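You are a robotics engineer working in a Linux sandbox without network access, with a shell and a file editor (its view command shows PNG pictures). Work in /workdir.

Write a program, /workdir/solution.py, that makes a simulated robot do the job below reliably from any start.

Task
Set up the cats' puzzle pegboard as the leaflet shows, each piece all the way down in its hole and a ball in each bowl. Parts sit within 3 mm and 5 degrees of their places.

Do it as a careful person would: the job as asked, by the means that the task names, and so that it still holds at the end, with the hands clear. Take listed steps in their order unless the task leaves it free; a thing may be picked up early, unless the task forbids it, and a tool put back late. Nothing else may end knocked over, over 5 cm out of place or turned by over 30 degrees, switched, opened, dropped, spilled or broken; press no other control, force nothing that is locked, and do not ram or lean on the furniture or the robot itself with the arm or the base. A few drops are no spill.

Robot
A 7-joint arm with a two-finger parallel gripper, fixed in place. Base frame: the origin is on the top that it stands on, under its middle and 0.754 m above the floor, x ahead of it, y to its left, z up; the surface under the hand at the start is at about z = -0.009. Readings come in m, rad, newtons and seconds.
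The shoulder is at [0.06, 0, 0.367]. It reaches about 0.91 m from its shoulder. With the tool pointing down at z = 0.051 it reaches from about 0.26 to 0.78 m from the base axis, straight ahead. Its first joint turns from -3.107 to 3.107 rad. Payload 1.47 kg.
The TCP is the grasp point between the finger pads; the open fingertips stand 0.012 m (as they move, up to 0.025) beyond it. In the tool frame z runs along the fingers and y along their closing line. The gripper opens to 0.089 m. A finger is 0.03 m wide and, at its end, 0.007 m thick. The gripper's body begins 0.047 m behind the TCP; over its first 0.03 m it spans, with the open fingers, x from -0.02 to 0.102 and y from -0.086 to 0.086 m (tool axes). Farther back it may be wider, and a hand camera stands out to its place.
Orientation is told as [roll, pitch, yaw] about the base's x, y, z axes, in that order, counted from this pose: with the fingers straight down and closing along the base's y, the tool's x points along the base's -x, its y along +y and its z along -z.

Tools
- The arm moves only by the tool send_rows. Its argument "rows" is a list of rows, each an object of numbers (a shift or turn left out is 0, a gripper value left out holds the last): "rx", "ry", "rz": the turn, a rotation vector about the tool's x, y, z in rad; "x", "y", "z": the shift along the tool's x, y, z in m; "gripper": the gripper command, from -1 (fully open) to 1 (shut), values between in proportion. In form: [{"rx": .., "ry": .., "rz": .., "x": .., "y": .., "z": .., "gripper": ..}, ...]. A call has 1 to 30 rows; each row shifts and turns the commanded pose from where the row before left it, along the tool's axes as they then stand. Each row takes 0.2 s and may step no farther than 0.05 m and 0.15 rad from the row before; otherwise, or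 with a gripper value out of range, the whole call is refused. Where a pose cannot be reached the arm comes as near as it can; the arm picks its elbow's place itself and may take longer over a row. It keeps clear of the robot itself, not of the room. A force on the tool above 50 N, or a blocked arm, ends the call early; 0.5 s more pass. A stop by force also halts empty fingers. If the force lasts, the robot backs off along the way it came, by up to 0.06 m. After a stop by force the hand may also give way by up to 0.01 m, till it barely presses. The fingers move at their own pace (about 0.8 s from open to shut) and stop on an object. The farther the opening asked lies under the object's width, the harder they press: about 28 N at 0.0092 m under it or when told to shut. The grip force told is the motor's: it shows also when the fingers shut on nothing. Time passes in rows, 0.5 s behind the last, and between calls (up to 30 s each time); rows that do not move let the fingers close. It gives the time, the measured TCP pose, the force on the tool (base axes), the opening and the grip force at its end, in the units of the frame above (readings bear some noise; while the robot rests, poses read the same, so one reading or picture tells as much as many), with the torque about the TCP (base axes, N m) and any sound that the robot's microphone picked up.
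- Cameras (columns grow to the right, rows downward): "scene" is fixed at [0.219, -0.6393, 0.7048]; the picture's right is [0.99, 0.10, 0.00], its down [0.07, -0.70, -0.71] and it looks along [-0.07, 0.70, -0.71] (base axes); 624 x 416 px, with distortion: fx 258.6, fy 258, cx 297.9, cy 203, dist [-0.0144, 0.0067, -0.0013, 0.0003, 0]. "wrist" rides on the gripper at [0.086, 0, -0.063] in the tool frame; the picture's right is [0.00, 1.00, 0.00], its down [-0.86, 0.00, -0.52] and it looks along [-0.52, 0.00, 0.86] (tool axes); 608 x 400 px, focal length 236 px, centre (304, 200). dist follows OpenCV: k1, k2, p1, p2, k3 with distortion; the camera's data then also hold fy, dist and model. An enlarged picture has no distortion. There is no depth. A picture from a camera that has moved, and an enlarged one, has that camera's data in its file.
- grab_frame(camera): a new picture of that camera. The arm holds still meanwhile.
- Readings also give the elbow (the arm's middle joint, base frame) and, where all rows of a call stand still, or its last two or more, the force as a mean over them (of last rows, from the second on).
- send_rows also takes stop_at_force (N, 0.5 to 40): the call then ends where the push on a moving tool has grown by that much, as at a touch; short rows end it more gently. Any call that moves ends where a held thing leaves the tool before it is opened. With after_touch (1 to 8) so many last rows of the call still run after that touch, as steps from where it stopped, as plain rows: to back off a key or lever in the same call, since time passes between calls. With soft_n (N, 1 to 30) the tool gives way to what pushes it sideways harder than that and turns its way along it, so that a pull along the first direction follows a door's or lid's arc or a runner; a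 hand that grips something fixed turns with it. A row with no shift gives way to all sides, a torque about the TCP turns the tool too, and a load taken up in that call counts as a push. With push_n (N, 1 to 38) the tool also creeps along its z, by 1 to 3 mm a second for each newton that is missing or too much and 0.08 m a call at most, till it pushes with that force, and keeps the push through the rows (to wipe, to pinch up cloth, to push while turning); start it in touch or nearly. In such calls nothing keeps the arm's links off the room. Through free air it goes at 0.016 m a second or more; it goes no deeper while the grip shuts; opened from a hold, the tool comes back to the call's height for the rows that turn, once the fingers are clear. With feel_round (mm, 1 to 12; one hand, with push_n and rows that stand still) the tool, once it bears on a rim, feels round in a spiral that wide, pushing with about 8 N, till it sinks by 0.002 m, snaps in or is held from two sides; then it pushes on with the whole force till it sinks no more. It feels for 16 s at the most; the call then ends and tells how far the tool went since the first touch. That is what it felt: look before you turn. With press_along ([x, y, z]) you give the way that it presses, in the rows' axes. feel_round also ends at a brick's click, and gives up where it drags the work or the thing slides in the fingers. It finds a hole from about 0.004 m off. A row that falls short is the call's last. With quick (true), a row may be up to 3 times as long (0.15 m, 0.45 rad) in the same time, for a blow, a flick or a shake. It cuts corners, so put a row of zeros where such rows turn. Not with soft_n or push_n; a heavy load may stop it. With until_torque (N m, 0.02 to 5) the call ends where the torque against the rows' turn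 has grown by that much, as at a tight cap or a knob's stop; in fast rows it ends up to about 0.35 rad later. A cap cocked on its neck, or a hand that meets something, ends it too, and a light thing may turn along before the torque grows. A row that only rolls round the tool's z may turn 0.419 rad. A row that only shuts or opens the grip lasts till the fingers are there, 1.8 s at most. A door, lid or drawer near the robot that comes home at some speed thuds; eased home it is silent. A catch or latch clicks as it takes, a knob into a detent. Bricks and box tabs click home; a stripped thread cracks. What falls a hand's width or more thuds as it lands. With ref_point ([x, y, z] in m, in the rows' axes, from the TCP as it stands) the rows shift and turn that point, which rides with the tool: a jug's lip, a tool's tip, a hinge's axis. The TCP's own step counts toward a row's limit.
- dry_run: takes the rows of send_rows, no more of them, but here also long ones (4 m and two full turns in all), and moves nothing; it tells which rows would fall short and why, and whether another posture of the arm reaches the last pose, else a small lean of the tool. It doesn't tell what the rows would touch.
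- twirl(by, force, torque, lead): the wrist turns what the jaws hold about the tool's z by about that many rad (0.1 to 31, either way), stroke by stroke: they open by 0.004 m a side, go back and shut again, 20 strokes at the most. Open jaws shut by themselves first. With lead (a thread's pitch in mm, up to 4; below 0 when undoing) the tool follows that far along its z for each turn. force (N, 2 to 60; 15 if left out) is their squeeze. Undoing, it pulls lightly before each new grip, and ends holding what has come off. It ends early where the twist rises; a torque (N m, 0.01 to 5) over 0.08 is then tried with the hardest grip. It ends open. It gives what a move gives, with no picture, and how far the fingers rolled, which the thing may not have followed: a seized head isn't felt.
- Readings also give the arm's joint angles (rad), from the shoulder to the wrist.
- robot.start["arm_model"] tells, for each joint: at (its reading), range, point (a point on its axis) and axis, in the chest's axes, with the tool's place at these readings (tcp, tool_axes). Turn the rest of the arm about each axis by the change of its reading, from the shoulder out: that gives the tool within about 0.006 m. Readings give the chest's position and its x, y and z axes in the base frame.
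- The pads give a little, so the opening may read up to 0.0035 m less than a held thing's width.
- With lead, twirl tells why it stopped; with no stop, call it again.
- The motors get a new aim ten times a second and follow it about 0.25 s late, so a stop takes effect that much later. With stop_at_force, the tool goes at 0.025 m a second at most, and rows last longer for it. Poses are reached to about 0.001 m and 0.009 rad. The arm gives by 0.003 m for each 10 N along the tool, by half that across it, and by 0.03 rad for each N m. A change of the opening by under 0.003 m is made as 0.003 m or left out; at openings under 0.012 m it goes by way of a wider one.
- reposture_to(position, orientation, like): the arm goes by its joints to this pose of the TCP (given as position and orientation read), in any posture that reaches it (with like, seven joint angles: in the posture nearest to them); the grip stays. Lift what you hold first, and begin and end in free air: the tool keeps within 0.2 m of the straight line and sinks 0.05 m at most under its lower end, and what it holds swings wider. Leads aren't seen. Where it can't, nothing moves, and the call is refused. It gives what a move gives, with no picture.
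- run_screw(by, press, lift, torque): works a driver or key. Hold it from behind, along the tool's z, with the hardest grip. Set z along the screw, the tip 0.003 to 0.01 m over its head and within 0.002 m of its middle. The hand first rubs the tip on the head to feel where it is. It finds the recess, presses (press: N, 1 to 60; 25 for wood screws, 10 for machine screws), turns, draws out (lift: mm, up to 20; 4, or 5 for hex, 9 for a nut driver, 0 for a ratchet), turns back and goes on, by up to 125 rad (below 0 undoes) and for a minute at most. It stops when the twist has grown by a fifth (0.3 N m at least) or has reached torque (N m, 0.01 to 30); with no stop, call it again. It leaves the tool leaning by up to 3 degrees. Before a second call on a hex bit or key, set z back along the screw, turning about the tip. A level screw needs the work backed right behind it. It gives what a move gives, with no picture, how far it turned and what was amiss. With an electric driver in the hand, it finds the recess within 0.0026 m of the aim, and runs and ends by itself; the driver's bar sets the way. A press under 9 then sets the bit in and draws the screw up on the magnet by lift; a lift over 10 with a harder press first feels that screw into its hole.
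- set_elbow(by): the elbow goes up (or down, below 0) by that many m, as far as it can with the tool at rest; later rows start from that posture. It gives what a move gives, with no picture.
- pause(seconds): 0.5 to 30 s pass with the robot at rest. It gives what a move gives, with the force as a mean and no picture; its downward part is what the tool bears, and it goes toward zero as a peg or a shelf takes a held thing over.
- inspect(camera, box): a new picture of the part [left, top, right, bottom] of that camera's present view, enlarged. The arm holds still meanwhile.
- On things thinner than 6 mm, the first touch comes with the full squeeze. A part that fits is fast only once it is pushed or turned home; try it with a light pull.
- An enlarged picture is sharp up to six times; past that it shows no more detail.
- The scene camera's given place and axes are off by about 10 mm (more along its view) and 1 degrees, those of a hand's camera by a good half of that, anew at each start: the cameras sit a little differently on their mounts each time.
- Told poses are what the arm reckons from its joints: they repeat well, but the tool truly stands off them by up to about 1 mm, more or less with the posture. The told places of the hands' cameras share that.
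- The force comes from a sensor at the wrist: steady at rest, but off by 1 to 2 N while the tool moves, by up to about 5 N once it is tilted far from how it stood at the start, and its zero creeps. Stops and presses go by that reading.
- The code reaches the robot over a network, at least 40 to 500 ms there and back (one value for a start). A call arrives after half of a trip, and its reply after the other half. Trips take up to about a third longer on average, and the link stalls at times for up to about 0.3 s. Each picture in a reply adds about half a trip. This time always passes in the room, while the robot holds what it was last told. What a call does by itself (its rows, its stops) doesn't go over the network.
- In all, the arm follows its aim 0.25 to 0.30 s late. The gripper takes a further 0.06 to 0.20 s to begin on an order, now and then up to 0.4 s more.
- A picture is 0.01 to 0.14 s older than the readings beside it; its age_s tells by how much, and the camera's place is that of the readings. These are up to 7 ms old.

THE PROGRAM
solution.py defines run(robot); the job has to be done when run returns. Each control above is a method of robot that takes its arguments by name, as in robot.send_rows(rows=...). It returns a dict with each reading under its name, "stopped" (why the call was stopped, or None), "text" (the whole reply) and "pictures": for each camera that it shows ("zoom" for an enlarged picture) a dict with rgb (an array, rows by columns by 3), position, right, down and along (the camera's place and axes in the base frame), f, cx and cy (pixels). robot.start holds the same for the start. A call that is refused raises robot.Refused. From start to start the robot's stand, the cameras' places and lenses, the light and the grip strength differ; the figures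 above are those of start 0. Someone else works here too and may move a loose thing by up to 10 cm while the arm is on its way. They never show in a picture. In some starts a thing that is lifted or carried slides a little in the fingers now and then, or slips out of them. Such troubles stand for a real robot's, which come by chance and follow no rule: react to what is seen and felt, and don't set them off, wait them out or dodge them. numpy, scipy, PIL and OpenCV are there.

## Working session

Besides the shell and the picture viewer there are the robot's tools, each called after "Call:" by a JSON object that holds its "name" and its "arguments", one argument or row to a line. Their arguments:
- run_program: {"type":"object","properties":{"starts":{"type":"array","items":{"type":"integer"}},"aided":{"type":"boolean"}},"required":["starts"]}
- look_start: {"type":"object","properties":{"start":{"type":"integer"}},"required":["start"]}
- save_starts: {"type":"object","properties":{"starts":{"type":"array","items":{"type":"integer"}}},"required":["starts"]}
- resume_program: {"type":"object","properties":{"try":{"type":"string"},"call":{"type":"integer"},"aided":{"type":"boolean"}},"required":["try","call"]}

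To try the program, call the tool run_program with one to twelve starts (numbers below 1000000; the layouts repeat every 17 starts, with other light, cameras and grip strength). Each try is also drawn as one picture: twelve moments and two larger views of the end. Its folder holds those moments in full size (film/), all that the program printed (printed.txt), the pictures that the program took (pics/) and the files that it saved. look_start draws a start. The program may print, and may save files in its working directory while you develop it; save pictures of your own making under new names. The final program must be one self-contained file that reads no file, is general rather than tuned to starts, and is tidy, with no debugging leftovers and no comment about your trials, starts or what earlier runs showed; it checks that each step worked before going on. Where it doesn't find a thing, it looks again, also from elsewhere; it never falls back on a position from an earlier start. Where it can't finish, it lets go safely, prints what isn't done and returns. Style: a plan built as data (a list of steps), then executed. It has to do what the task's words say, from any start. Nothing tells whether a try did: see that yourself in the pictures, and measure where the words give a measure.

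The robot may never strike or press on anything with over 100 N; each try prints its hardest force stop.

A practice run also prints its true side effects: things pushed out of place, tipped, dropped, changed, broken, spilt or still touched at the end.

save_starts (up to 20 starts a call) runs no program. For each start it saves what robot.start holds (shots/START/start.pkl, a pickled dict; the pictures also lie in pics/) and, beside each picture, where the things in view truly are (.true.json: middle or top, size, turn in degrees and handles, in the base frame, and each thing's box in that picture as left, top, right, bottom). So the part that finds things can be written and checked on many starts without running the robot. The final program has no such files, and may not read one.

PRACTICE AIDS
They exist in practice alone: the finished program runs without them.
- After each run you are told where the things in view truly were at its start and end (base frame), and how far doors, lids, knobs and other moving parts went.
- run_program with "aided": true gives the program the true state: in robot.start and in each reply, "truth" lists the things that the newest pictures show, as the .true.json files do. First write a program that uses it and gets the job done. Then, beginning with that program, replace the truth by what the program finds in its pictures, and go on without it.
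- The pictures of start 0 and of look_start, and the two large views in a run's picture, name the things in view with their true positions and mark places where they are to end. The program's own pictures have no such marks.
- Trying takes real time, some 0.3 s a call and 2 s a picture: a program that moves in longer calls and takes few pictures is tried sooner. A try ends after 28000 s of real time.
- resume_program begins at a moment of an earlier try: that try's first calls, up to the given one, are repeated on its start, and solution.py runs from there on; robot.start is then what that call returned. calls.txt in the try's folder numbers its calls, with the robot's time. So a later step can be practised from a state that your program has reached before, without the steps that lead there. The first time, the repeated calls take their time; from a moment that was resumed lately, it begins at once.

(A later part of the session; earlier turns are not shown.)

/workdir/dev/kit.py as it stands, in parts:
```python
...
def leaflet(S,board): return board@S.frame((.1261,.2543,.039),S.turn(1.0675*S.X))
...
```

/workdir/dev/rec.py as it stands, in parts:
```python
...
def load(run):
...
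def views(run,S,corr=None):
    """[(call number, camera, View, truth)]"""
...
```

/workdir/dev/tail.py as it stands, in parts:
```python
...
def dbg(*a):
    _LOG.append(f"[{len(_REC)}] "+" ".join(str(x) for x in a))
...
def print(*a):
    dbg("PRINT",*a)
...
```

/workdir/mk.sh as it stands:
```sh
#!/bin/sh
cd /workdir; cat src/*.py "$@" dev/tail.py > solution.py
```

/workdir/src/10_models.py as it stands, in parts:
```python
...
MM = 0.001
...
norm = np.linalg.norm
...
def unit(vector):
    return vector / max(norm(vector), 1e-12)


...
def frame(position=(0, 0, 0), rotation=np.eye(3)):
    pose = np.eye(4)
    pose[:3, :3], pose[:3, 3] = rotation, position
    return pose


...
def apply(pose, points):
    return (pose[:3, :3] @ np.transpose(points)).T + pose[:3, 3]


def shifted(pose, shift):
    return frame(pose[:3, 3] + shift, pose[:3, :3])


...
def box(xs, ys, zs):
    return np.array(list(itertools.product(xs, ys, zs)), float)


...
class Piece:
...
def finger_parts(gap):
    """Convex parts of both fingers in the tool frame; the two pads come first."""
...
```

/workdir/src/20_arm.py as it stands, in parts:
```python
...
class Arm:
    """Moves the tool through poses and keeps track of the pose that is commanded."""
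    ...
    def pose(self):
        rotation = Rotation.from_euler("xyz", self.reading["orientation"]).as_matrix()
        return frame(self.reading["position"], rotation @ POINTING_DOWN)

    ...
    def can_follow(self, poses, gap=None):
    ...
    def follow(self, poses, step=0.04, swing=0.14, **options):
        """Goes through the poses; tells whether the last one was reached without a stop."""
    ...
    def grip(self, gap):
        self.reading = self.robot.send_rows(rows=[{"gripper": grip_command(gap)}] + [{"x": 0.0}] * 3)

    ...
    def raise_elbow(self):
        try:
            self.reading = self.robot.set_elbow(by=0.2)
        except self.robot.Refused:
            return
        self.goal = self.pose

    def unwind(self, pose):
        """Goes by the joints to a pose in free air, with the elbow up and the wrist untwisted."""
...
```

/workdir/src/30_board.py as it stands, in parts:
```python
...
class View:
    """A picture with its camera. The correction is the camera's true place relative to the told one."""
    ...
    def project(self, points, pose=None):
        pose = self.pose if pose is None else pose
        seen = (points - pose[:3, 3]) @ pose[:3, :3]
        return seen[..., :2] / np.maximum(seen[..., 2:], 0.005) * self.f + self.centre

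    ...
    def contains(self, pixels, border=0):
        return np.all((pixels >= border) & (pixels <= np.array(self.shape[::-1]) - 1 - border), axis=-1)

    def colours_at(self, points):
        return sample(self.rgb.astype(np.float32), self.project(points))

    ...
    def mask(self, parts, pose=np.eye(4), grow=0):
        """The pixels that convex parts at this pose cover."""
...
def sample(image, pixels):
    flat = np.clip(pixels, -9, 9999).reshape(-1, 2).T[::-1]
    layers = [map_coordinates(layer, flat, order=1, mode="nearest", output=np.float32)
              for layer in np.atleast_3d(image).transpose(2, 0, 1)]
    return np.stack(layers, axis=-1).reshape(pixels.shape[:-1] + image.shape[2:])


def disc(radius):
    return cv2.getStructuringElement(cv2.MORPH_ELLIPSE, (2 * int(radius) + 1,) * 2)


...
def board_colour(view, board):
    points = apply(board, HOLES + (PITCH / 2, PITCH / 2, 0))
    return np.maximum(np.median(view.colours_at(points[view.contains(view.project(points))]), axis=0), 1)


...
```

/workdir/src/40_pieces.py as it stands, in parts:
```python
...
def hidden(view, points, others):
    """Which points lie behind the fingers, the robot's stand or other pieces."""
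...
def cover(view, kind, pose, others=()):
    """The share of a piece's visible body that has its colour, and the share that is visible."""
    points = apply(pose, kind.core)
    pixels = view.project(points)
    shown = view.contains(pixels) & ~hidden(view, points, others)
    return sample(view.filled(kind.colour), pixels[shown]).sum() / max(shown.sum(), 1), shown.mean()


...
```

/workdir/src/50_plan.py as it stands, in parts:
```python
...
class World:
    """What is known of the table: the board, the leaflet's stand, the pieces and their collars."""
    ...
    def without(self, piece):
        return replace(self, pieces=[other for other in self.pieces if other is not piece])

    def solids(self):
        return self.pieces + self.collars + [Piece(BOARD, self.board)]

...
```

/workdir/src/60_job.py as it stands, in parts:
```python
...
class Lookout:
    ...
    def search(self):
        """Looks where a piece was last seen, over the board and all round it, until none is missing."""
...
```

View /workdir/tmp/m.png

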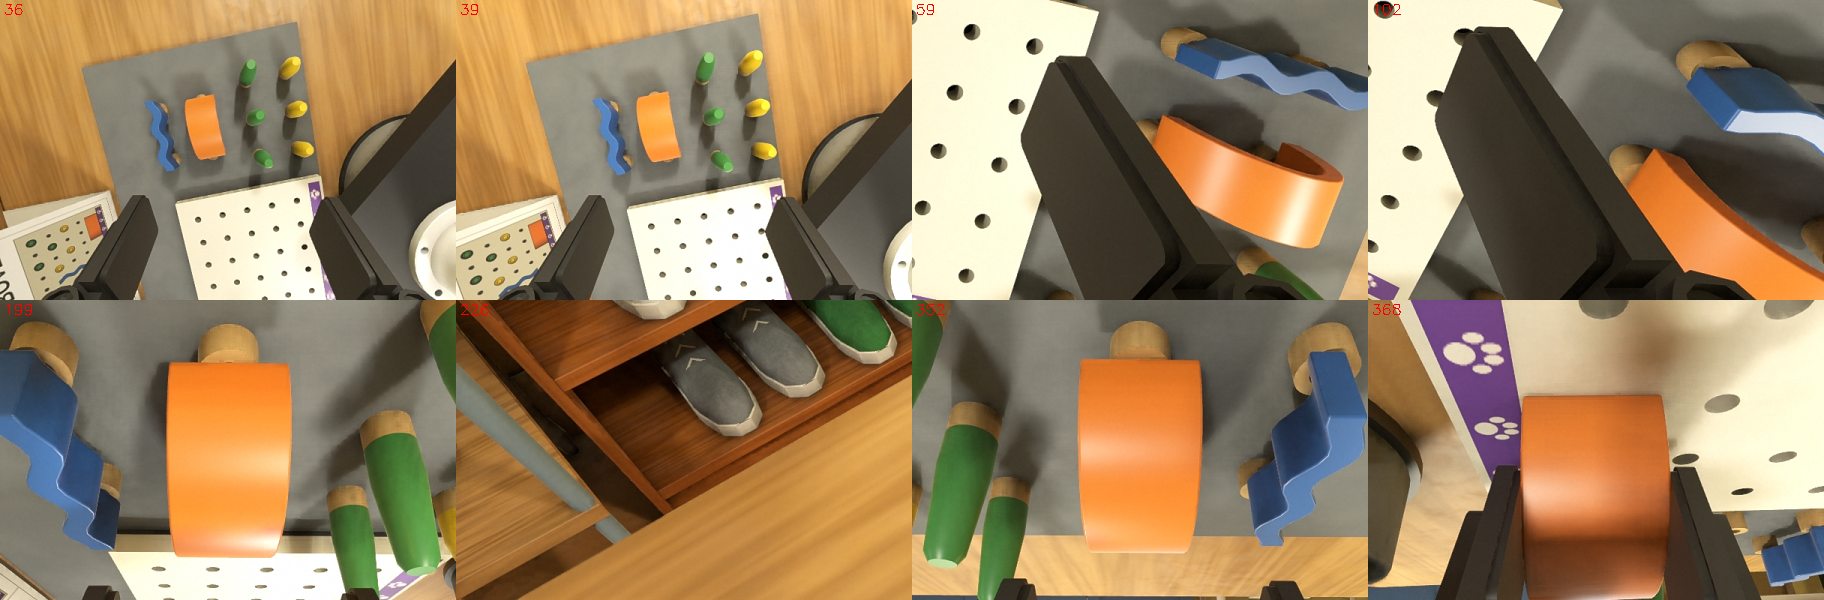

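```bash
cd /workdir && export OMP_NUM_THREADS=1 OPENBLAS_NUM_THREADS=1 && cat > dev/colset.py <<'E'
"""gathers the survey views (with the known kit) of every recorded start"""
import sys,glob,pickle,re,os; sys.path[:0]=['.','dev']
import numpy as np, rec, solution as S
out=pickle.load(open('tmp/colset.pkl','rb')) if os.path.exists('tmp/colset.pkl') else {}
for run in sorted(glob.glob('runs/*'))[::-1]:
    n=int(re.search(r'start(\d+)',run)[1])
    if n in out or not os.path.exists(run+'/log.txt'): continue
    L=[l for l in open(run+'/log.txt') if 'calibrate' in l]
    if len(L)<6: continue
    try: V,board,start=rec.views(run,S)
    except Exception as e: print(run,e); continue
    last=int(L[-1][1:].split(']')[0]); x=np.array(L[-1].split('[')[2].split(']')[0].split(),float)
    W=[(i,v) for i,c,v,t in V if c=='wrist' and i<=last and v.f<320]
    out[n]=dict(run=run,board=board,views=[dict(i=i,rgb=v.rgb,f=v.f,centre=v.centre,pose=v.pose,tool=v.tool,gap=v.gap) for i,v in W])
pickle.dump(out,open('tmp/colset.pkl','wb')); print(sorted(out))
E
python dev/colset.py; cat > dev/colstat.py <<'E'
import sys,pickle; sys.path[:0]=['.','dev']
import numpy as np, cv2, solution as S, kit
D=pickle.load(open('tmp/colset.pkl','rb'))
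def mk(d,white=None):
    v=S.View.__new__(S.View); v.__dict__.update(d); v.shape=v.rgb.shape[:2]; v.tints={}; v.white=white; v.told=v.pose; return v
def world(b):
    w=S.World(b,kit.leaflet(S,b))
    for k,x,y in kit.kit(S): w.pieces.append(S.Piece(k,b@S.frame((x,y,-.016 if k is not S.BALL else 0.0005))))
    return w
if __name__=='__main__':
  for n in sorted(D):
    b=D[n]['board']; V=[mk(d) for d in D[n]['views']]; w=world(b)
    bc=S.board_colour(V[0],b); white=bc/S.CREAM
    mp=S.apply(b,S.box(np.linspace(-.15,.15,12),(.14,.16),[-.016]));
    mp=np.vstack([mp,S.apply(b,S.box((-.19,.19),np.linspace(-.1,.15,12),[-.016]))])
    mc=np.median(V[0].colours_at(mp),axis=0)
    s=f'{n:4d} board {bc.round().astype(int)} mat/board {(mc/bc/(mc/bc)[1])[[0,2]].round(2)}'
    for k in S.KINDS:
        H=[];C=[];cov=[]
        for v in V[-2:]:
            v.white=white
            for p in w.pieces:
                if p.kind is k and S.unit(v.pose[:3,3]-p.middle)[2]>.75:
                    c,sh=S.cover(v,k,p.pose,w.without(p).solids())
                    if sh>.8: cov.append(c); px=v.project(S.apply(p.pose,k.core)); C.append((S.sample(v.rgb.astype(np.float32),px).max(1)>250).mean())
        s+=f' | {min(cov):.2f} c{max(C):.1f}' if cov else ' |    -     '
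    print(s)
E
python dev/colstat.py
```

```text
[0, 1, 2, 3, 4, 5, 6, 7, 8, 9, 10, 12, 13, 14, 15, 16, 17, 23, 32, 34, 40, 49, 51, 68, 85, 100]
   0 board [225 210 175] mat/board [0.99 1.09] | 1.00 c0.0 | 0.97 c0.0 | 1.00 c0.0 | 1.00 c0.0 | 1.00 c0.0 | 1.00 c0.0 | 1.00 c0.0
   1 board [190 179 150] mat/board [0.97 1.07] | 1.00 c0.0 | 0.96 c0.0 | 1.00 c0.0 | 1.00 c0.0 | 1.00 c0.0 | 1.00 c0.0 | 1.00 c0.0
   2 board [197 220 213] mat/board [0.97 1.07] | 1.00 c0.0 | 0.97 c0.0 | 1.00 c0.0 | 1.00 c0.0 | 1.00 c0.0 | 1.00 c0.0 | 1.00 c0.0
   3 board [190 172 142] mat/board [0.98 1.08] | 1.00 c0.0 | 0.97 c0.0 | 1.00 c0.0 | 1.00 c0.0 | 1.00 c0.0 | 1.00 c0.0 | 1.00 c0.0
   4 board [213 199 170] mat/board [0.96 1.08] | 1.00 c0.0 | 0.96 c0.0 | 1.00 c0.0 | 1.00 c0.0 | 1.00 c0.0 | 1.00 c0.0 | 1.00 c0.0
   5 board [232 219 183] mat/board [0.98 1.07] | 1.00 c0.0 | 0.97 c0.0 | 1.00 c0.0 | 1.00 c0.0 | 1.00 c0.0 | 1.00 c0.0 | 1.00 c0.0
   6 board [201 197 176] mat/board [0.98 1.09] | 1.00 c0.0 | 0.98 c0.0 | 1.00 c0.0 | 1.00 c0.0 | 1.00 c0.0 | 1.00 c0.0 | 1.00 c0.0
   7 board [213 204 177] mat/board [0.97 1.07] | 1.00 c0.0 | 0.97 c0.0 | 1.00 c0.0 | 1.00 c0.0 | 1.00 c0.0 | 1.00 c0.0 | 1.00 c0.0
   8 board [221 210 178] mat/board [0.98 1.07] | 1.00 c0.0 | 0.94 c0.0 | 1.00 c0.0 | 1.00 c0.0 | 1.00 c0.0 | 1.00 c0.0 | 1.00 c0.0
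   9 board [185 175 149] mat/board [0.97 1.07] | 1.00 c0.0 | 0.98 c0.0 | 1.00 c0.0 | 1.00 c0.0 | 1.00 c0.0 | 1.00 c0.0 | 1.00 c0.0
  10 board [240 239 212] mat/board [0.97 1.07] | 1.00 c0.0 | 0.96 c0.0 | 1.00 c0.0 | 1.00 c0.0 | 1.00 c0.0 | 1.00 c0.0 | 1.00 c0.2
  12 board [216 212 182] mat/board [0.99 1.07] | 1.00 c0.0 | 0.94 c0.0 | 1.00 c0.0 | 1.00 c0.0 | 1.00 c0.0 | 1.00 c0.0 | 1.00 c0.0
  13 board [222 211 179] mat/board [0.98 1.09] | 1.00 c0.0 | 0.96 c0.0 | 1.00 c0.0 | 1.00 c0.0 | 1.00 c0.0 | 1.00 c0.0 | 1.00 c0.0
  14 board [219 209 184] mat/board [1.   1.04] | 1.00 c0.0 | 0.95 c0.0 | 1.00 c0.0 | 1.00 c0.0 | 1.00 c0.0 | 1.00 c0.0 | 1.00 c0.0
  15 board [190 178 150] mat/board [0.98 1.07] | 1.00 c0.0 | 0.97 c0.0 | 1.00 c0.0 | 1.00 c0.0 | 1.00 c0.0 | 1.00 c0.0 | 1.00 c0.0
  16 board [200 194 171] mat/board [0.97 1.08] |    -      |    -      |    -      |    -      |    -      |    -      |    -     
  17 board [226 211 180] mat/board [0.99 1.09] | 1.00 c0.0 | 0.96 c0.0 | 1.00 c0.0 | 1.00 c0.0 | 1.00 c0.0 | 1.00 c0.0 | 1.00 c0.4
  23 board [223 205 171] mat/board [0.97 1.09] | 1.00 c0.0 | 0.98 c0.0 | 1.00 c0.0 | 1.00 c0.0 | 1.00 c0.0 | 1.00 c0.0 | 1.00 c0.0
  32 board [227 212 181] mat/board [0.97 1.09] | 1.00 c0.0 | 0.96 c0.0 | 1.00 c0.0 | 1.00 c0.0 | 1.00 c0.0 | 1.00 c0.0 | 1.00 c0.1
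  34 board [232 237 220] mat/board [0.95 1.1 ] | 1.00 c0.0 | 0.96 c0.0 | 1.00 c0.0 | 1.00 c0.0 | 1.00 c0.0 | 1.00 c0.0 | 1.00 c0.0
  40 board [216 208 179] mat/board [0.96 1.08] | 1.00 c0.0 | 0.95 c0.0 | 1.00 c0.0 | 1.00 c0.0 | 1.00 c0.0 | 1.00 c0.0 | 1.00 c0.0
  49 board [245 232 197] mat/board [0.96 1.09] | 1.00 c0.0 | 0.95 c0.0 | 1.00 c0.0 | 1.00 c0.0 | 1.00 c0.0 | 1.00 c0.0 | 1.00 c0.0
  51 board [228 217 184] mat/board [1.   1.05] | 1.00 c0.0 | 0.96 c0.0 | 1.00 c0.0 | 1.00 c0.0 | 1.00 c0.0 | 1.00 c0.0 | 1.00 c0.0
  68 board [222 212 185] mat/board [0.99 1.09] | 0.92 c0.0 | 0.96 c0.0 | 1.00 c0.0 | 1.00 c0.0 | 1.00 c0.0 | 1.00 c0.0 | 1.00 c0.0
  85 board [255 250 220] mat/board [1.   1.03] | 0.41 c0.1 | 0.95 c0.0 | 1.00 c0.0 | 1.00 c0.2 | 1.00 c0.4 | 1.00 c0.0 | 0.87 c0.8
 100 board [234 227 200] mat/board [0.99 1.03] | 0.29 c0.0 | 0.96 c0.0 | 1.00 c0.0 | 1.00 c0.1 | 1.00 c0.0 | 1.00 c0.0 | 1.00 c0.4
```

```bash
cd /workdir && export OMP_NUM_THREADS=1 OPENBLAS_NUM_THREADS=1 && cat > tmp/cs2.py <<'E'
import sys; sys.path[:0]=['.','dev']
from colstat import *
P={k:[] for k in S.KINDS}; Wd=[]
for n in sorted(D):
    b=D[n]['board']; V=[mk(d) for d in D[n]['views']]; w=world(b); white=S.board_colour(V[0],b)/S.CREAM
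    for v in V[-8:]:
        v.white=white; h,s=v.hue_and_saturation; st=np.dstack([h,s,v.rgb.max(2)])
        for p in w.pieces:
            pts=S.apply(p.pose,p.kind.core); px=v.project(pts); ok=v.contains(px)&~S.hidden(v,pts,w.without(p).solids())
            if ok.mean()>.8:
                m=cv2.erode(np.uint8(v.mask(p.kind.painted[:-len(p.kind.pegs)] if p.kind.pegs and p.kind is not S.TOADSTOOL else p.kind.painted,p.pose)),S.disc(2))>0
                m&=~v.mask(S.finger_parts(v.gap),v.tool,3)
                P[p.kind].append(np.c_[st[m],np.full(m.sum(),n)])
        px=v.project(S.apply(b,S.box((-.5,-.46,-.43,.43,.46,.5),np.linspace(-.1,.2,12),[-.024]))); px=px[v.contains(px)].astype(int)
        Wd.append(np.c_[st[px[:,1],px[:,0]],np.full(len(px),n)])
for k,A in list(P.items())+[(None,Wd)]:
    A=np.vstack(A); c=k.colour if k else S.ORANGE; A[:,0]=(A[:,0]-c.hue+180)%360-180+c.hue
    print(k.name if k else 'wood',c)
    for lo,hi in ((0,60),(60,120),(120,180),(180,210),(210,230),(230,240),(240,248),(248,256)):
        a=A[(A[:,2]>=lo)&(A[:,2]<hi)]
        if len(a)>100: print(f'   {lo:3d} {len(a)/len(A):.2f} hue',np.percentile(a[:,0],(3,15,50,85,97)).round(),'sat',np.percentile(a[:,1],(3,15,50,85,97)).round(2))
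A=np.vstack(P[S.TUNNEL]); W=np.vstack(Wd)
print([(n,int(np.median(A[A[:,3]==n,0])),int(np.median(A[A[:,3]==n,2])),int(np.median(W[W[:,3]==n,0])),round(float(np.median(W[W[:,3]==n,1])),2)) for n in sorted(D) if (A[:,3]==n).any()])
E
python tmp/cs2.py
```

```text
arched tunnel Colour(hue=20.5, tolerance=6, palest=0.42, deepest=1.1)
    60 0.08 hue [21. 21. 22. 23. 23.] sat [0.7  0.75 0.8  0.85 0.88]
   120 0.28 hue [19. 21. 23. 24. 26.] sat [0.58 0.7  0.77 0.81 0.83]
   180 0.33 hue [21. 23. 24. 25. 26.] sat [0.61 0.67 0.74 0.78 0.8 ]
   210 0.22 hue [22. 23. 25. 26. 27.] sat [0.59 0.67 0.73 0.77 0.79]
   230 0.05 hue [23. 24. 25. 26. 27.] sat [0.6  0.67 0.72 0.76 0.79]
   240 0.03 hue [24. 26. 27. 28. 28.] sat [0.64 0.69 0.74 0.77 0.8 ]
   248 0.02 hue [26. 27. 28. 28. 29.] sat [0.6  0.66 0.72 0.75 0.78]
wavy rib Colour(hue=220, tolerance=20, palest=0.18, deepest=1.1)
     0 0.13 hue [215. 217. 220. 224. 232.] sat [0.23 0.36 0.46 0.53 0.58]
    60 0.40 hue [216. 217. 219. 222. 227.] sat [0.3  0.42 0.53 0.59 0.62]
   120 0.43 hue [216. 217. 218. 219. 221.] sat [0.37 0.47 0.58 0.61 0.63]
   180 0.04 hue [215. 216. 217. 219. 220.] sat [0.38 0.49 0.57 0.61 0.63]
   210 0.01 hue [215. 215. 216. 217. 220.] sat [0.42 0.52 0.56 0.58 0.59]
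tall cone Colour(hue=106, tolerance=32, palest=0.24, deepest=1.1)
     0 0.06 hue [ 86.  94. 103. 110. 115.] sat [0.39 0.45 0.49 0.53 0.55]
    60 0.79 hue [ 98. 106. 111. 115. 118.] sat [0.39 0.44 0.47 0.49 0.52]
   120 0.14 hue [ 98. 106. 110. 115. 119.] sat [0.19 0.28 0.43 0.47 0.49]
   180 0.01 hue [ 82.  96. 103. 109. 111.] sat [0.12 0.14 0.18 0.26 0.37]
   210 0.00 hue [ 90. 100. 104. 109. 110.] sat [0.09 0.11 0.14 0.19 0.25]
   230 0.00 hue [ 58.  86.  89.  93. 108.] sat [0.14 0.15 0.16 0.22 0.24]
short cone Colour(hue=46.5, tolerance=9, palest=0.52, deepest=1.1)
    60 0.13 hue [41. 42. 44. 45. 47.] sat [0.72 0.78 0.82 0.86 0.88]
   120 0.57 hue [42. 44. 45. 47. 48.] sat [0.71 0.78 0.82 0.84 0.87]
   180 0.20 hue [44. 46. 47. 48. 49.] sat [0.57 0.69 0.79 0.82 0.84]
   210 0.06 hue [45. 46. 47. 49. 49.] sat [0.49 0.61 0.74 0.8  0.83]
   230 0.02 hue [45. 47. 48. 49. 50.] sat [0.47 0.54 0.67 0.76 0.81]
   240 0.01 hue [45. 47. 48. 50. 50.] sat [0.45 0.52 0.59 0.7  0.78]
   248 0.01 hue [45. 47. 49. 51. 55.] sat [0.4  0.49 0.62 0.74 0.76]
toadstool peg Colour(hue=3, tolerance=10, palest=0.5, deepest=1.1)
    60 0.10 hue [3. 4. 5. 6. 7.] sat [0.62 0.69 0.75 0.78 0.8 ]
   120 0.69 hue [2. 3. 4. 5. 7.] sat [0.51 0.63 0.72 0.76 0.78]
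   180 0.15 hue [-1.  2.  3.  5.  6.] sat [0.31 0.45 0.66 0.73 0.76]
   210 0.04 hue [-7. -0.  3.  5.  6.] sat [0.18 0.28 0.6  0.73 0.76]
   230 0.01 hue [-11.  -3.   3.   5.   6.] sat [0.13 0.19 0.46 0.73 0.76]
   240 0.01 hue [-13.  -5.   3.   5.   6.] sat [0.11 0.17 0.43 0.74 0.75]
   248 0.01 hue [-17.  -6.   4.   5.   7.] sat [0.08 0.14 0.36 0.73 0.74]
paw bowl Colour(hue=170, tolerance=28, palest=0.22, deepest=1.1)
     0 0.54 hue [134. 155. 170. 175. 178.] sat [0.26 0.36 0.56 0.77 0.81]
    60 0.36 hue [156. 165. 172. 178. 182.] sat [0.15 0.32 0.5  0.6  0.69]
   120 0.08 hue [102. 168. 176. 181. 194.] sat [0.06 0.13 0.31 0.49 0.55]
   180 0.01 hue [ 37. 161. 176. 193. 204.] sat [0.03 0.07 0.16 0.32 0.47]
   210 0.00 hue [ 39.  41. 178. 200. 206.] sat [0.03 0.06 0.11 0.19 0.34]
   230 0.00 hue [ 39.  41. 167. 193. 202.] sat [0.02 0.07 0.11 0.15 0.2 ]
   240 0.00 hue [ 42. 157. 181. 198. 206.] sat [0.01 0.04 0.11 0.15 0.24]
   248 0.00 hue [145. 168. 187. 205. 255.] sat [0.01 0.02 0.1  0.14 0.2 ]
rattle ball Colour(hue=348, tolerance=21, palest=0.2, deepest=0.56)
    60 0.14 hue [351. 354. 358. 362. 366.] sat [0.4  0.41 0.43 0.46 0.5 ]
   120 0.41 hue [347. 350. 354. 358. 362.] sat [0.35 0.38 0.41 0.43 0.46]
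   180 0.25 hue [342. 345. 348. 353. 360.] sat [0.26 0.32 0.36 0.38 0.4 ]
   210 0.11 hue [340. 343. 346. 351. 360.] sat [0.2  0.26 0.32 0.36 0.39]
   230 0.03 hue [340. 342. 346. 353. 403.] sat [0.11 0.22 0.3  0.36 0.38]
   240 0.02 hue [339. 342. 347. 352. 357.] sat [0.19 0.23 0.31 0.35 0.38]
   248 0.04 hue [333. 340. 345. 351. 355.] sat [0.13 0.19 0.26 0.32 0.35]
wood Colour(hue=20.5, tolerance=6, palest=0.42, deepest=1.1)
     0 0.17 hue [ 23.  29.  35. 168. 176.] sat [0.1  0.17 0.25 0.59 0.78]
    60 0.06 hue [-103.   30.  107.  169.  174.] sat [0.16 0.33 0.45 0.57 0.63]
   120 0.44 hue [24. 29. 31. 32. 41.] sat [0.25 0.38 0.47 0.55 0.59]
   180 0.23 hue [29. 30. 32. 33. 40.] sat [0.16 0.32 0.43 0.54 0.58]
   210 0.07 hue [23. 31. 32. 34. 36.] sat [0.17 0.31 0.39 0.5  0.56]
[(0, 24, 229, 31, 0.45), (1, 23, 158, 31, 0.47), (2, 25, 201, 31, 0.44), (3, 23, 183, 30, 0.44), (4, 22, 153, 30, 0.45), (5, 24, 203, 31, 0.45), (6, 23, 208, 31, 0.39), (7, 24, 199, 31, 0.44), (8, 22, 198, 31, 0.46), (9, 23, 181, 30, 0.44), (10, 24, 211, 32, 0.38), (12, 24, 183, 31, 0.43), (13, 23, 203, 30, 0.43), (14, 24, 205, 31, 0.46), (15, 24, 170, 31, 0.45), (16, 22, 128, 30, 0.41), (17, 25, 227, 31, 0.44), (23, 23, 218, 30, 0.45), (32, 24, 225, 31, 0.43), (34, 24, 206, 31, 0.35), (40, 22, 185, 31, 0.43), (49, 23, 183, 31, 0.42), (51, 25, 205, 33, 0.43), (68, 24, 222, 30, 0.45), (85, 27, 248, 32, 0.44), (100, 26, 237, 34, 0.45)]
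```

```bash
cd /workdir && python - <<'E'
import pickle,numpy as np
start,calls=pickle.load(open('runs/018_start85/rec.pkl','rb'))
for i in (345,347,348,357,361,365,366,369,370,373,374,382):
    n,k,r=calls[i-1]
    print(i,n,len(k.get('rows',[])),r.get('position'),r.get('orientation'),r.get('joint angles'),r.get('elbow'), r['text'][-260:] if i in(366,370,373,374) else '')
start,calls=pickle.load(open('runs/018_start68/rec.pkl','rb'))
for i in (53,58,62):
    n,k,r=calls[i-1]; print(i,n,r.get('position'),r.get('orientation'),r.get('joint angles'),r.get('elbow'), r['text'][-300:] if i==58 else '')
E
tail -16 runs/018_start85/calls.txt | cut -c1-150
```

```text
345 send_rows 22 [0.1075, -0.5158, 0.1935] [-0.04, 0.047, 1.667] [-0.639, 0.483, -0.916, 2.046, 0.586, 0.827, -0.426] [0.1671, -0.132, 0.612] 
347 dry_run 19 None None None None 
348 send_rows 4 [0.1083, -0.5156, 0.1935] [-0.039, 0.049, 1.668] [-0.635, 0.483, -0.918, 2.047, 0.585, 0.826, -0.424] [0.1682, -0.1312, 0.6122] 
357 send_rows 16 [0.1989, -0.1028, 0.0948] [-0.321, -0.504, -2.143] [1.061, 0.098, -1.304, 2.904, -0.386, 0.731, -0.824] [0.125, 0.0118, 0.657] 
361 send_rows 11 [0.1984, -0.096, 0.08] [-0.312, -0.498, -2.14] [0.96, 0.216, -1.121, 2.918, -0.211, 0.628, -0.918] [0.1468, 0.0429, 0.648] 
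365 send_rows 18 [0.1856, -0.0854, 0.0746] [0.002, -0.503, -2.297] [1.203, -0.093, -1.487, 3.051, -1.065, 0.63, -0.082] [0.1011, -0.04, 0.6591] 
366 send_rows 3 [0.1836, -0.0843, 0.0647] [0.056, -0.438, -2.283] [1.206, 0.099, -1.506, 3.105, -1.141, 0.36, -0.042] [0.12, 0.011, 0.658] rt by 0.0 m and 0.0 rad)
joints allow a turn about the tool's z of: [3.316, -1.047]
the tool went since the first touch: [-0.0021, 0.0005, -0.009]
chest position: [0.0, -0.0, 0.3669]
chest axes: [[1.0, 0.0, 0.0001], [0.0, 1.0, -0.0001], [-0.0001, 0.0001, 1.0]]
369 send_rows 4 [0.1837, -0.0844, 0.0646] [0.054, -0.436, -2.283] [1.204, 0.098, -1.508, 3.105, -1.141, 0.358, -0.044] [0.12, 0.011, 0.658] 
370 send_rows 5 [0.1838, -0.0844, 0.0646] [0.054, -0.436, -2.283] [1.204, 0.098, -1.508, 3.105, -1.141, 0.358, -0.044] [0.12, 0.011, 0.658] as far as the arm can: row 1 (row 1: the arm would meet the robot's body; short by 0.01 m and 0.017 rad)
joints allow a turn about the tool's z of: [2.618, 0.0]
chest position: [0.0, -0.0, 0.3669]
chest axes: [[1.0, 0.0, 0.0], [0.0, 1.0, 0.0], [0.0, 0.0, 1.0]]
373 send_rows 10 [0.1839, -0.0844, 0.0646] [0.054, -0.436, -2.283] [1.203, 0.098, -1.506, 3.105, -1.141, 0.36, -0.044] [0.12, 0.011, 0.658] bout the tool's z of: [2.618, 0.0]
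chest position: [0.0, -0.0, 0.3669]
chest axes: [[1.0, 0.0, 0.0], [0.0, 1.0, 0.0], [0.0, 0.0, 1.0]]
stops so far: 1
stopped in row 1: the arm was blocked (arm near the robot's body); the commanded pose is now the measured one
374 dry_run 20 None None None None would fall short: row 1 (row 1: the arm would meet the robot's body; short by 0.015 m and 0.0 rad; another posture of the arm reaches the last pose)
382 send_rows 10 [0.1839, -0.0844, 0.0646] [0.054, -0.436, -2.283] [1.201, 0.098, -1.504, 3.105, -1.141, 0.36, -0.044] [0.12, 0.011, 0.658] 
53 send_rows [0.1948, -0.1019, 0.0821] [-0.321, -0.501, -2.138] [0.112, 0.087, -0.398, 2.902, -0.522, 0.7, -0.719] [0.1361, -0.0122, 0.6551] 
58 send_rows [0.181, -0.0899, 0.0727] [0.019, -0.498, -2.321] [-0.37, -0.012, 0.082, 3.075, -1.025, 0.532, -0.106] [0.1069, -0.0142, 0.6611] of: [3.142, -1.222]
the tool went since the first touch: [-0.0003, 0.0015, -0.0005]
chest position: [-0.0, -0.0001, 0.3672]
chest axes: [[1.0, 0.0, 0.0], [0.0, 1.0, 0.0], [0.0, 0.0, 1.0]]
stopped in row 3: it sank and bears again, or is held from two sides; the commanded pose is now the measured one
62 send_rows [0.1883, -0.0808, 0.1187] [0.021, -0.495, -2.321] [-0.187, -0.367, 0.094, 3.138, -0.56, 0.745, -0.442] [0.0059, 0.0149, 0.6591] 
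368 668.3 s inspect
369 671.1 s send_rows
370 671.9 s send_rows
371 672.0 s grab_frame
372 672.1 s inspect
373 673.2 s send_rows
374 673.3 s dry_run
375 673.4 s dry_run
376 673.8 s dry_run
377 673.9 s dry_run
378 674.2 s dry_run
379 674.3 s dry_run
380 674.4 s dry_run
381 674.5 s dry_run
382 675.2 s send_rows
383 675.3 s dry_run
```

Call:
{"name": "save_starts", "arguments": {
  "starts": [200,201,202,203,204,205,206,207,208,209,210,211,212,213,214,215,216,217,218,219]
}}

```text
shots/200: start.pkl, pics/000_scene.true.json, pics/000_wrist.true.json
shots/201: start.pkl, pics/000_scene.true.json, pics/000_wrist.true.json
shots/202: start.pkl, pics/000_scene.true.json, pics/000_wrist.true.json
shots/203: start.pkl, pics/000_scene.true.json, pics/000_wrist.true.json
shots/204: start.pkl, pics/000_scene.true.json, pics/000_wrist.true.json
shots/205: start.pkl, pics/000_scene.true.json, pics/000_wrist.true.json
shots/206: start.pkl, pics/000_scene.true.json, pics/000_wrist.true.json
shots/207: start.pkl, pics/000_scene.true.json, pics/000_wrist.true.json
shots/208: start.pkl, pics/000_scene.true.json, pics/000_wrist.true.json
shots/209: start.pkl, pics/000_scene.true.json, pics/000_wrist.true.json
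shots/210: start.pkl, pics/000_scene.true.json, pics/000_wrist.true.json
shots/211: start.pkl, pics/000_scene.true.json, pics/000_wrist.true.json
shots/212: start.pkl, pics/000_scene.true.json, pics/000_wrist.true.json
shots/213: start.pkl, pics/000_scene.true.json, pics/000_wrist.true.json
shots/214: start.pkl, pics/000_scene.true.json, pics/000_wrist.true.json
shots/215: start.pkl, pics/000_scene.true.json, pics/000_wrist.true.json
shots/216: start.pkl, pics/000_scene.true.json, pics/000_wrist.true.json
shots/217: start.pkl, pics/000_scene.true.json, pics/000_wrist.true.json
shots/218: start.pkl, pics/000_scene.true.json, pics/000_wrist.true.json
shots/219: start.pkl, pics/000_scene.true.json, pics/000_wrist.true.json
```

```bash
cd /workdir && cat > dev/e10.py <<'E'


def run(robot):
    arm = Arm(robot)
    def tell(name):
        dbg(name, arm.reading["position"], arm.gap, arm.reading["stopped"])
    p0 = arm.pose
    for name, d in (("x", X), ("back", -p0[:3, 2]), ("up", Z), ("along", unit(np.array([.669, .743, 0])))):
        dbg(name, [(k, arm.can_follow([shifted(p0, k * MM * d)])) for k in (1, 2, 4, 8, 16, 40)])
    def moved():
        return norm((arm.pose - p0)[:3, 3]) > 0.002
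    tests = [("small back", lambda: arm.follow([p0 @ frame(-0.02 * Z)], step=0.001)),
             ("big back", lambda: arm.follow([p0 @ frame(-0.045 * Z)], step=0.049)),
             ("small along", lambda: arm.follow([shifted(p0, (0.01, 0.011, 0))], step=0.001)),
             ("big along", lambda: arm.follow([shifted(p0, (0.02, 0.022, 0))], step=0.049)),
             ("elbow", lambda: arm.raise_elbow()),
             ("soft back", lambda: arm.follow([p0 @ frame(-0.04 * Z)], step=0.004, soft_n=5)),
             ("reposture", lambda: arm.unwind(p0 @ frame(-0.07 * Z))),
             ("x", lambda: arm.follow([shifted(p0, 0.005 * X)], step=0.001)),
             ("narrow", lambda: (arm.grip(0.042), arm.follow([p0 @ frame(-0.045 * Z)], step=0.01)))]
    for name, test in tests:
        test()
        tell(name)
        if moved():
            break
E
./mk.sh dev/e10.py
```

```text
(no output)
```

Call:
{"name": "resume_program", "arguments": {
  "try": "018_start85",
  "call": 369,
  "aided": true
}}

```text
start 85: the program ran to its end; ended at 682 s after 27 calls; force stops 0; side effects: none; picture: runs/020_start85/film.png
truly, at the start (base frame, m): wavy rib middle [0.549, 0.051, 0.023], turned -132.0 degrees; wavy rib middle [0.176, -0.367, 0.023], turned -132.0 degrees; short cone middle [0.067, -0.189, 0.025], turned -132.0 degrees; short cone middle [0.027, -0.234, 0.025], turned -132.0 degrees; short cone middle [-0.013, -0.278, 0.025], turned -132.0 degrees; paw bowl middle [0.462, 0.059, 0.026], turned -132.0 degrees; paw bowl middle [0.479, 0.146, 0.026], turned -132.0 degrees; paw bowl middle [0.563, 0.173, 0.026], turned -132.0 degrees; arched tunnel middle [0.127, -0.323, 0.033], turned -132.0 degrees; tall cone middle [0.114, -0.231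, 0.037], turned -132.0 degrees; tall cone middle [0.074, -0.275, 0.037], turned -132.0 degrees; tall cone middle [0.034, -0.32, 0.037], turned -132.0 degrees; toadstool peg middle [0.404, 0.107, 0.033], turned -132.0 degrees; rattle ball middle [0.379, 0.169, 0.019], turned -132.0 degrees; rattle ball middle [0.42, 0.215, 0.019], turned -132.0 degrees; rattle ball middle [0.461, 0.262, 0.019], turned -132.0 degrees
truly, at the end (base frame, m): wavy rib middle [0.549, 0.051, 0.023], turned -132.0 degrees; wavy rib middle [0.176, -0.367, 0.023], turned -132.0 degrees; short cone middle [0.067, -0.189, 0.025], turned -132.0 degrees; short cone middle [0.027, -0.233, 0.025], turned -132.0 degrees; short cone middle [-0.013, -0.278, 0.025], turned -132.0 degrees; paw bowl middle [0.462, 0.059, 0.026], turned -132.0 degrees; paw bowl middle [0.479, 0.146, 0.026], turned -132.0 degrees; paw bowl middle [0.563, 0.173, 0.026], turned -132.0 degrees; arched tunnel middle [0.162, -0.111, 0.037], turned -132.0 degrees; tall cone middle [0.114, -0.231, 0.037], turned -132.0 degrees; tall cone middle [0.074, -0.275, 0.037], turned -132.0 degrees; tall cone middle [0.034, -0.32, 0.037], turned -132.0 degrees; toadstool peg middle [0.404, 0.107, 0.033], turned -132.0 degrees; rattle ball middle [0.379, 0.169, 0.019], turned -132.0 degrees; rattle ball middle [0.42, 0.215, 0.019], turned -132.0 degrees; rattle ball middle [0.462, 0.262, 0.019], turned -132.0 degrees
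```

```bash
cd /workdir && cut -c1-220 runs/020_start85/log.txt
```

```text
[6] x [(1, True), (2, True), (4, True), (8, True), (16, True), (40, True)]
[9] dry 1 would fall short: row 1 (row 1: the arm would meet the robot's body; short by 0.003 m and 0.017 rad; no clear posture reaches the last pose from here; it does with the tool turned by [0.157, 0.175, -0.105] rad 
[10] dry 1 would fall short: row 1 (row 1: the arm would meet the robot's body; short by 0.007 m and 0.017 rad; no clear posture reaches the last pose from here; it does with the tool turned by [0.157, 0.175, -0.105] rad
[11] dry 1 would fall short: row 1 (row 1: the arm would meet the robot's body; short by 0.015 m and 0.017 rad; no clear posture reaches the last pose from here; it does with the tool turned by [0.157, 0.175, -0.105] rad
[12] dry 1 would fall short: row 1 (row 1: the arm would meet the robot's body; short by 0.039 m and 0.017 rad; another posture of the arm reaches the last pose)
[12] back [(1, True), (2, True), (4, False), (8, False), (16, False), (40, False)]
[15] dry 1 would fall short: row 1 (row 1: the arm would meet the robot's body; short by 0.003 m and 0.017 rad; no clear posture reaches the last pose from here; it does with the tool turned by [0.157, 0.175, -0.105] rad
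[16] dry 1 would fall short: row 1 (row 1: the arm would meet the robot's body; short by 0.007 m and 0.017 rad; no clear posture reaches the last pose from here; it does with the tool turned by [0.157, 0.175, -0.105] rad
[17] dry 1 would fall short: row 1 (row 1: the arm would meet the robot's body; short by 0.015 m and 0.017 rad; no clear posture reaches the last pose from here; it does with the tool turned by [0.157, 0.175, -0.105] rad
[18] dry 1 would fall short: row 1 (row 1: the arm would meet the robot's body; short by 0.039 m and 0.017 rad; no clear posture reaches the last pose from here; it does with the tool turned by [0.157, 0.175, -0.105] rad
[18] up [(1, True), (2, True), (4, False), (8, False), (16, False), (40, False)]
[24] along [(1, True), (2, True), (4, True), (8, True), (16, True), (40, True)]
[25] short 20.0 0.0 None
[25] small back [0.1838, -0.0847, 0.0646] 0.0484 None
[26] >> 678.6 ["out of reach, approached as far as the arm can: row 1 (row 1: the arm would meet the robot's body; short by 0."]
[26] short 45.0 0.0 None
[26] big back [0.1838, -0.0847, 0.0646] 0.0484 None
[27] small along [0.1933, -0.0727, 0.0644] 0.0484 None
[27] real 9 cpu 0
```

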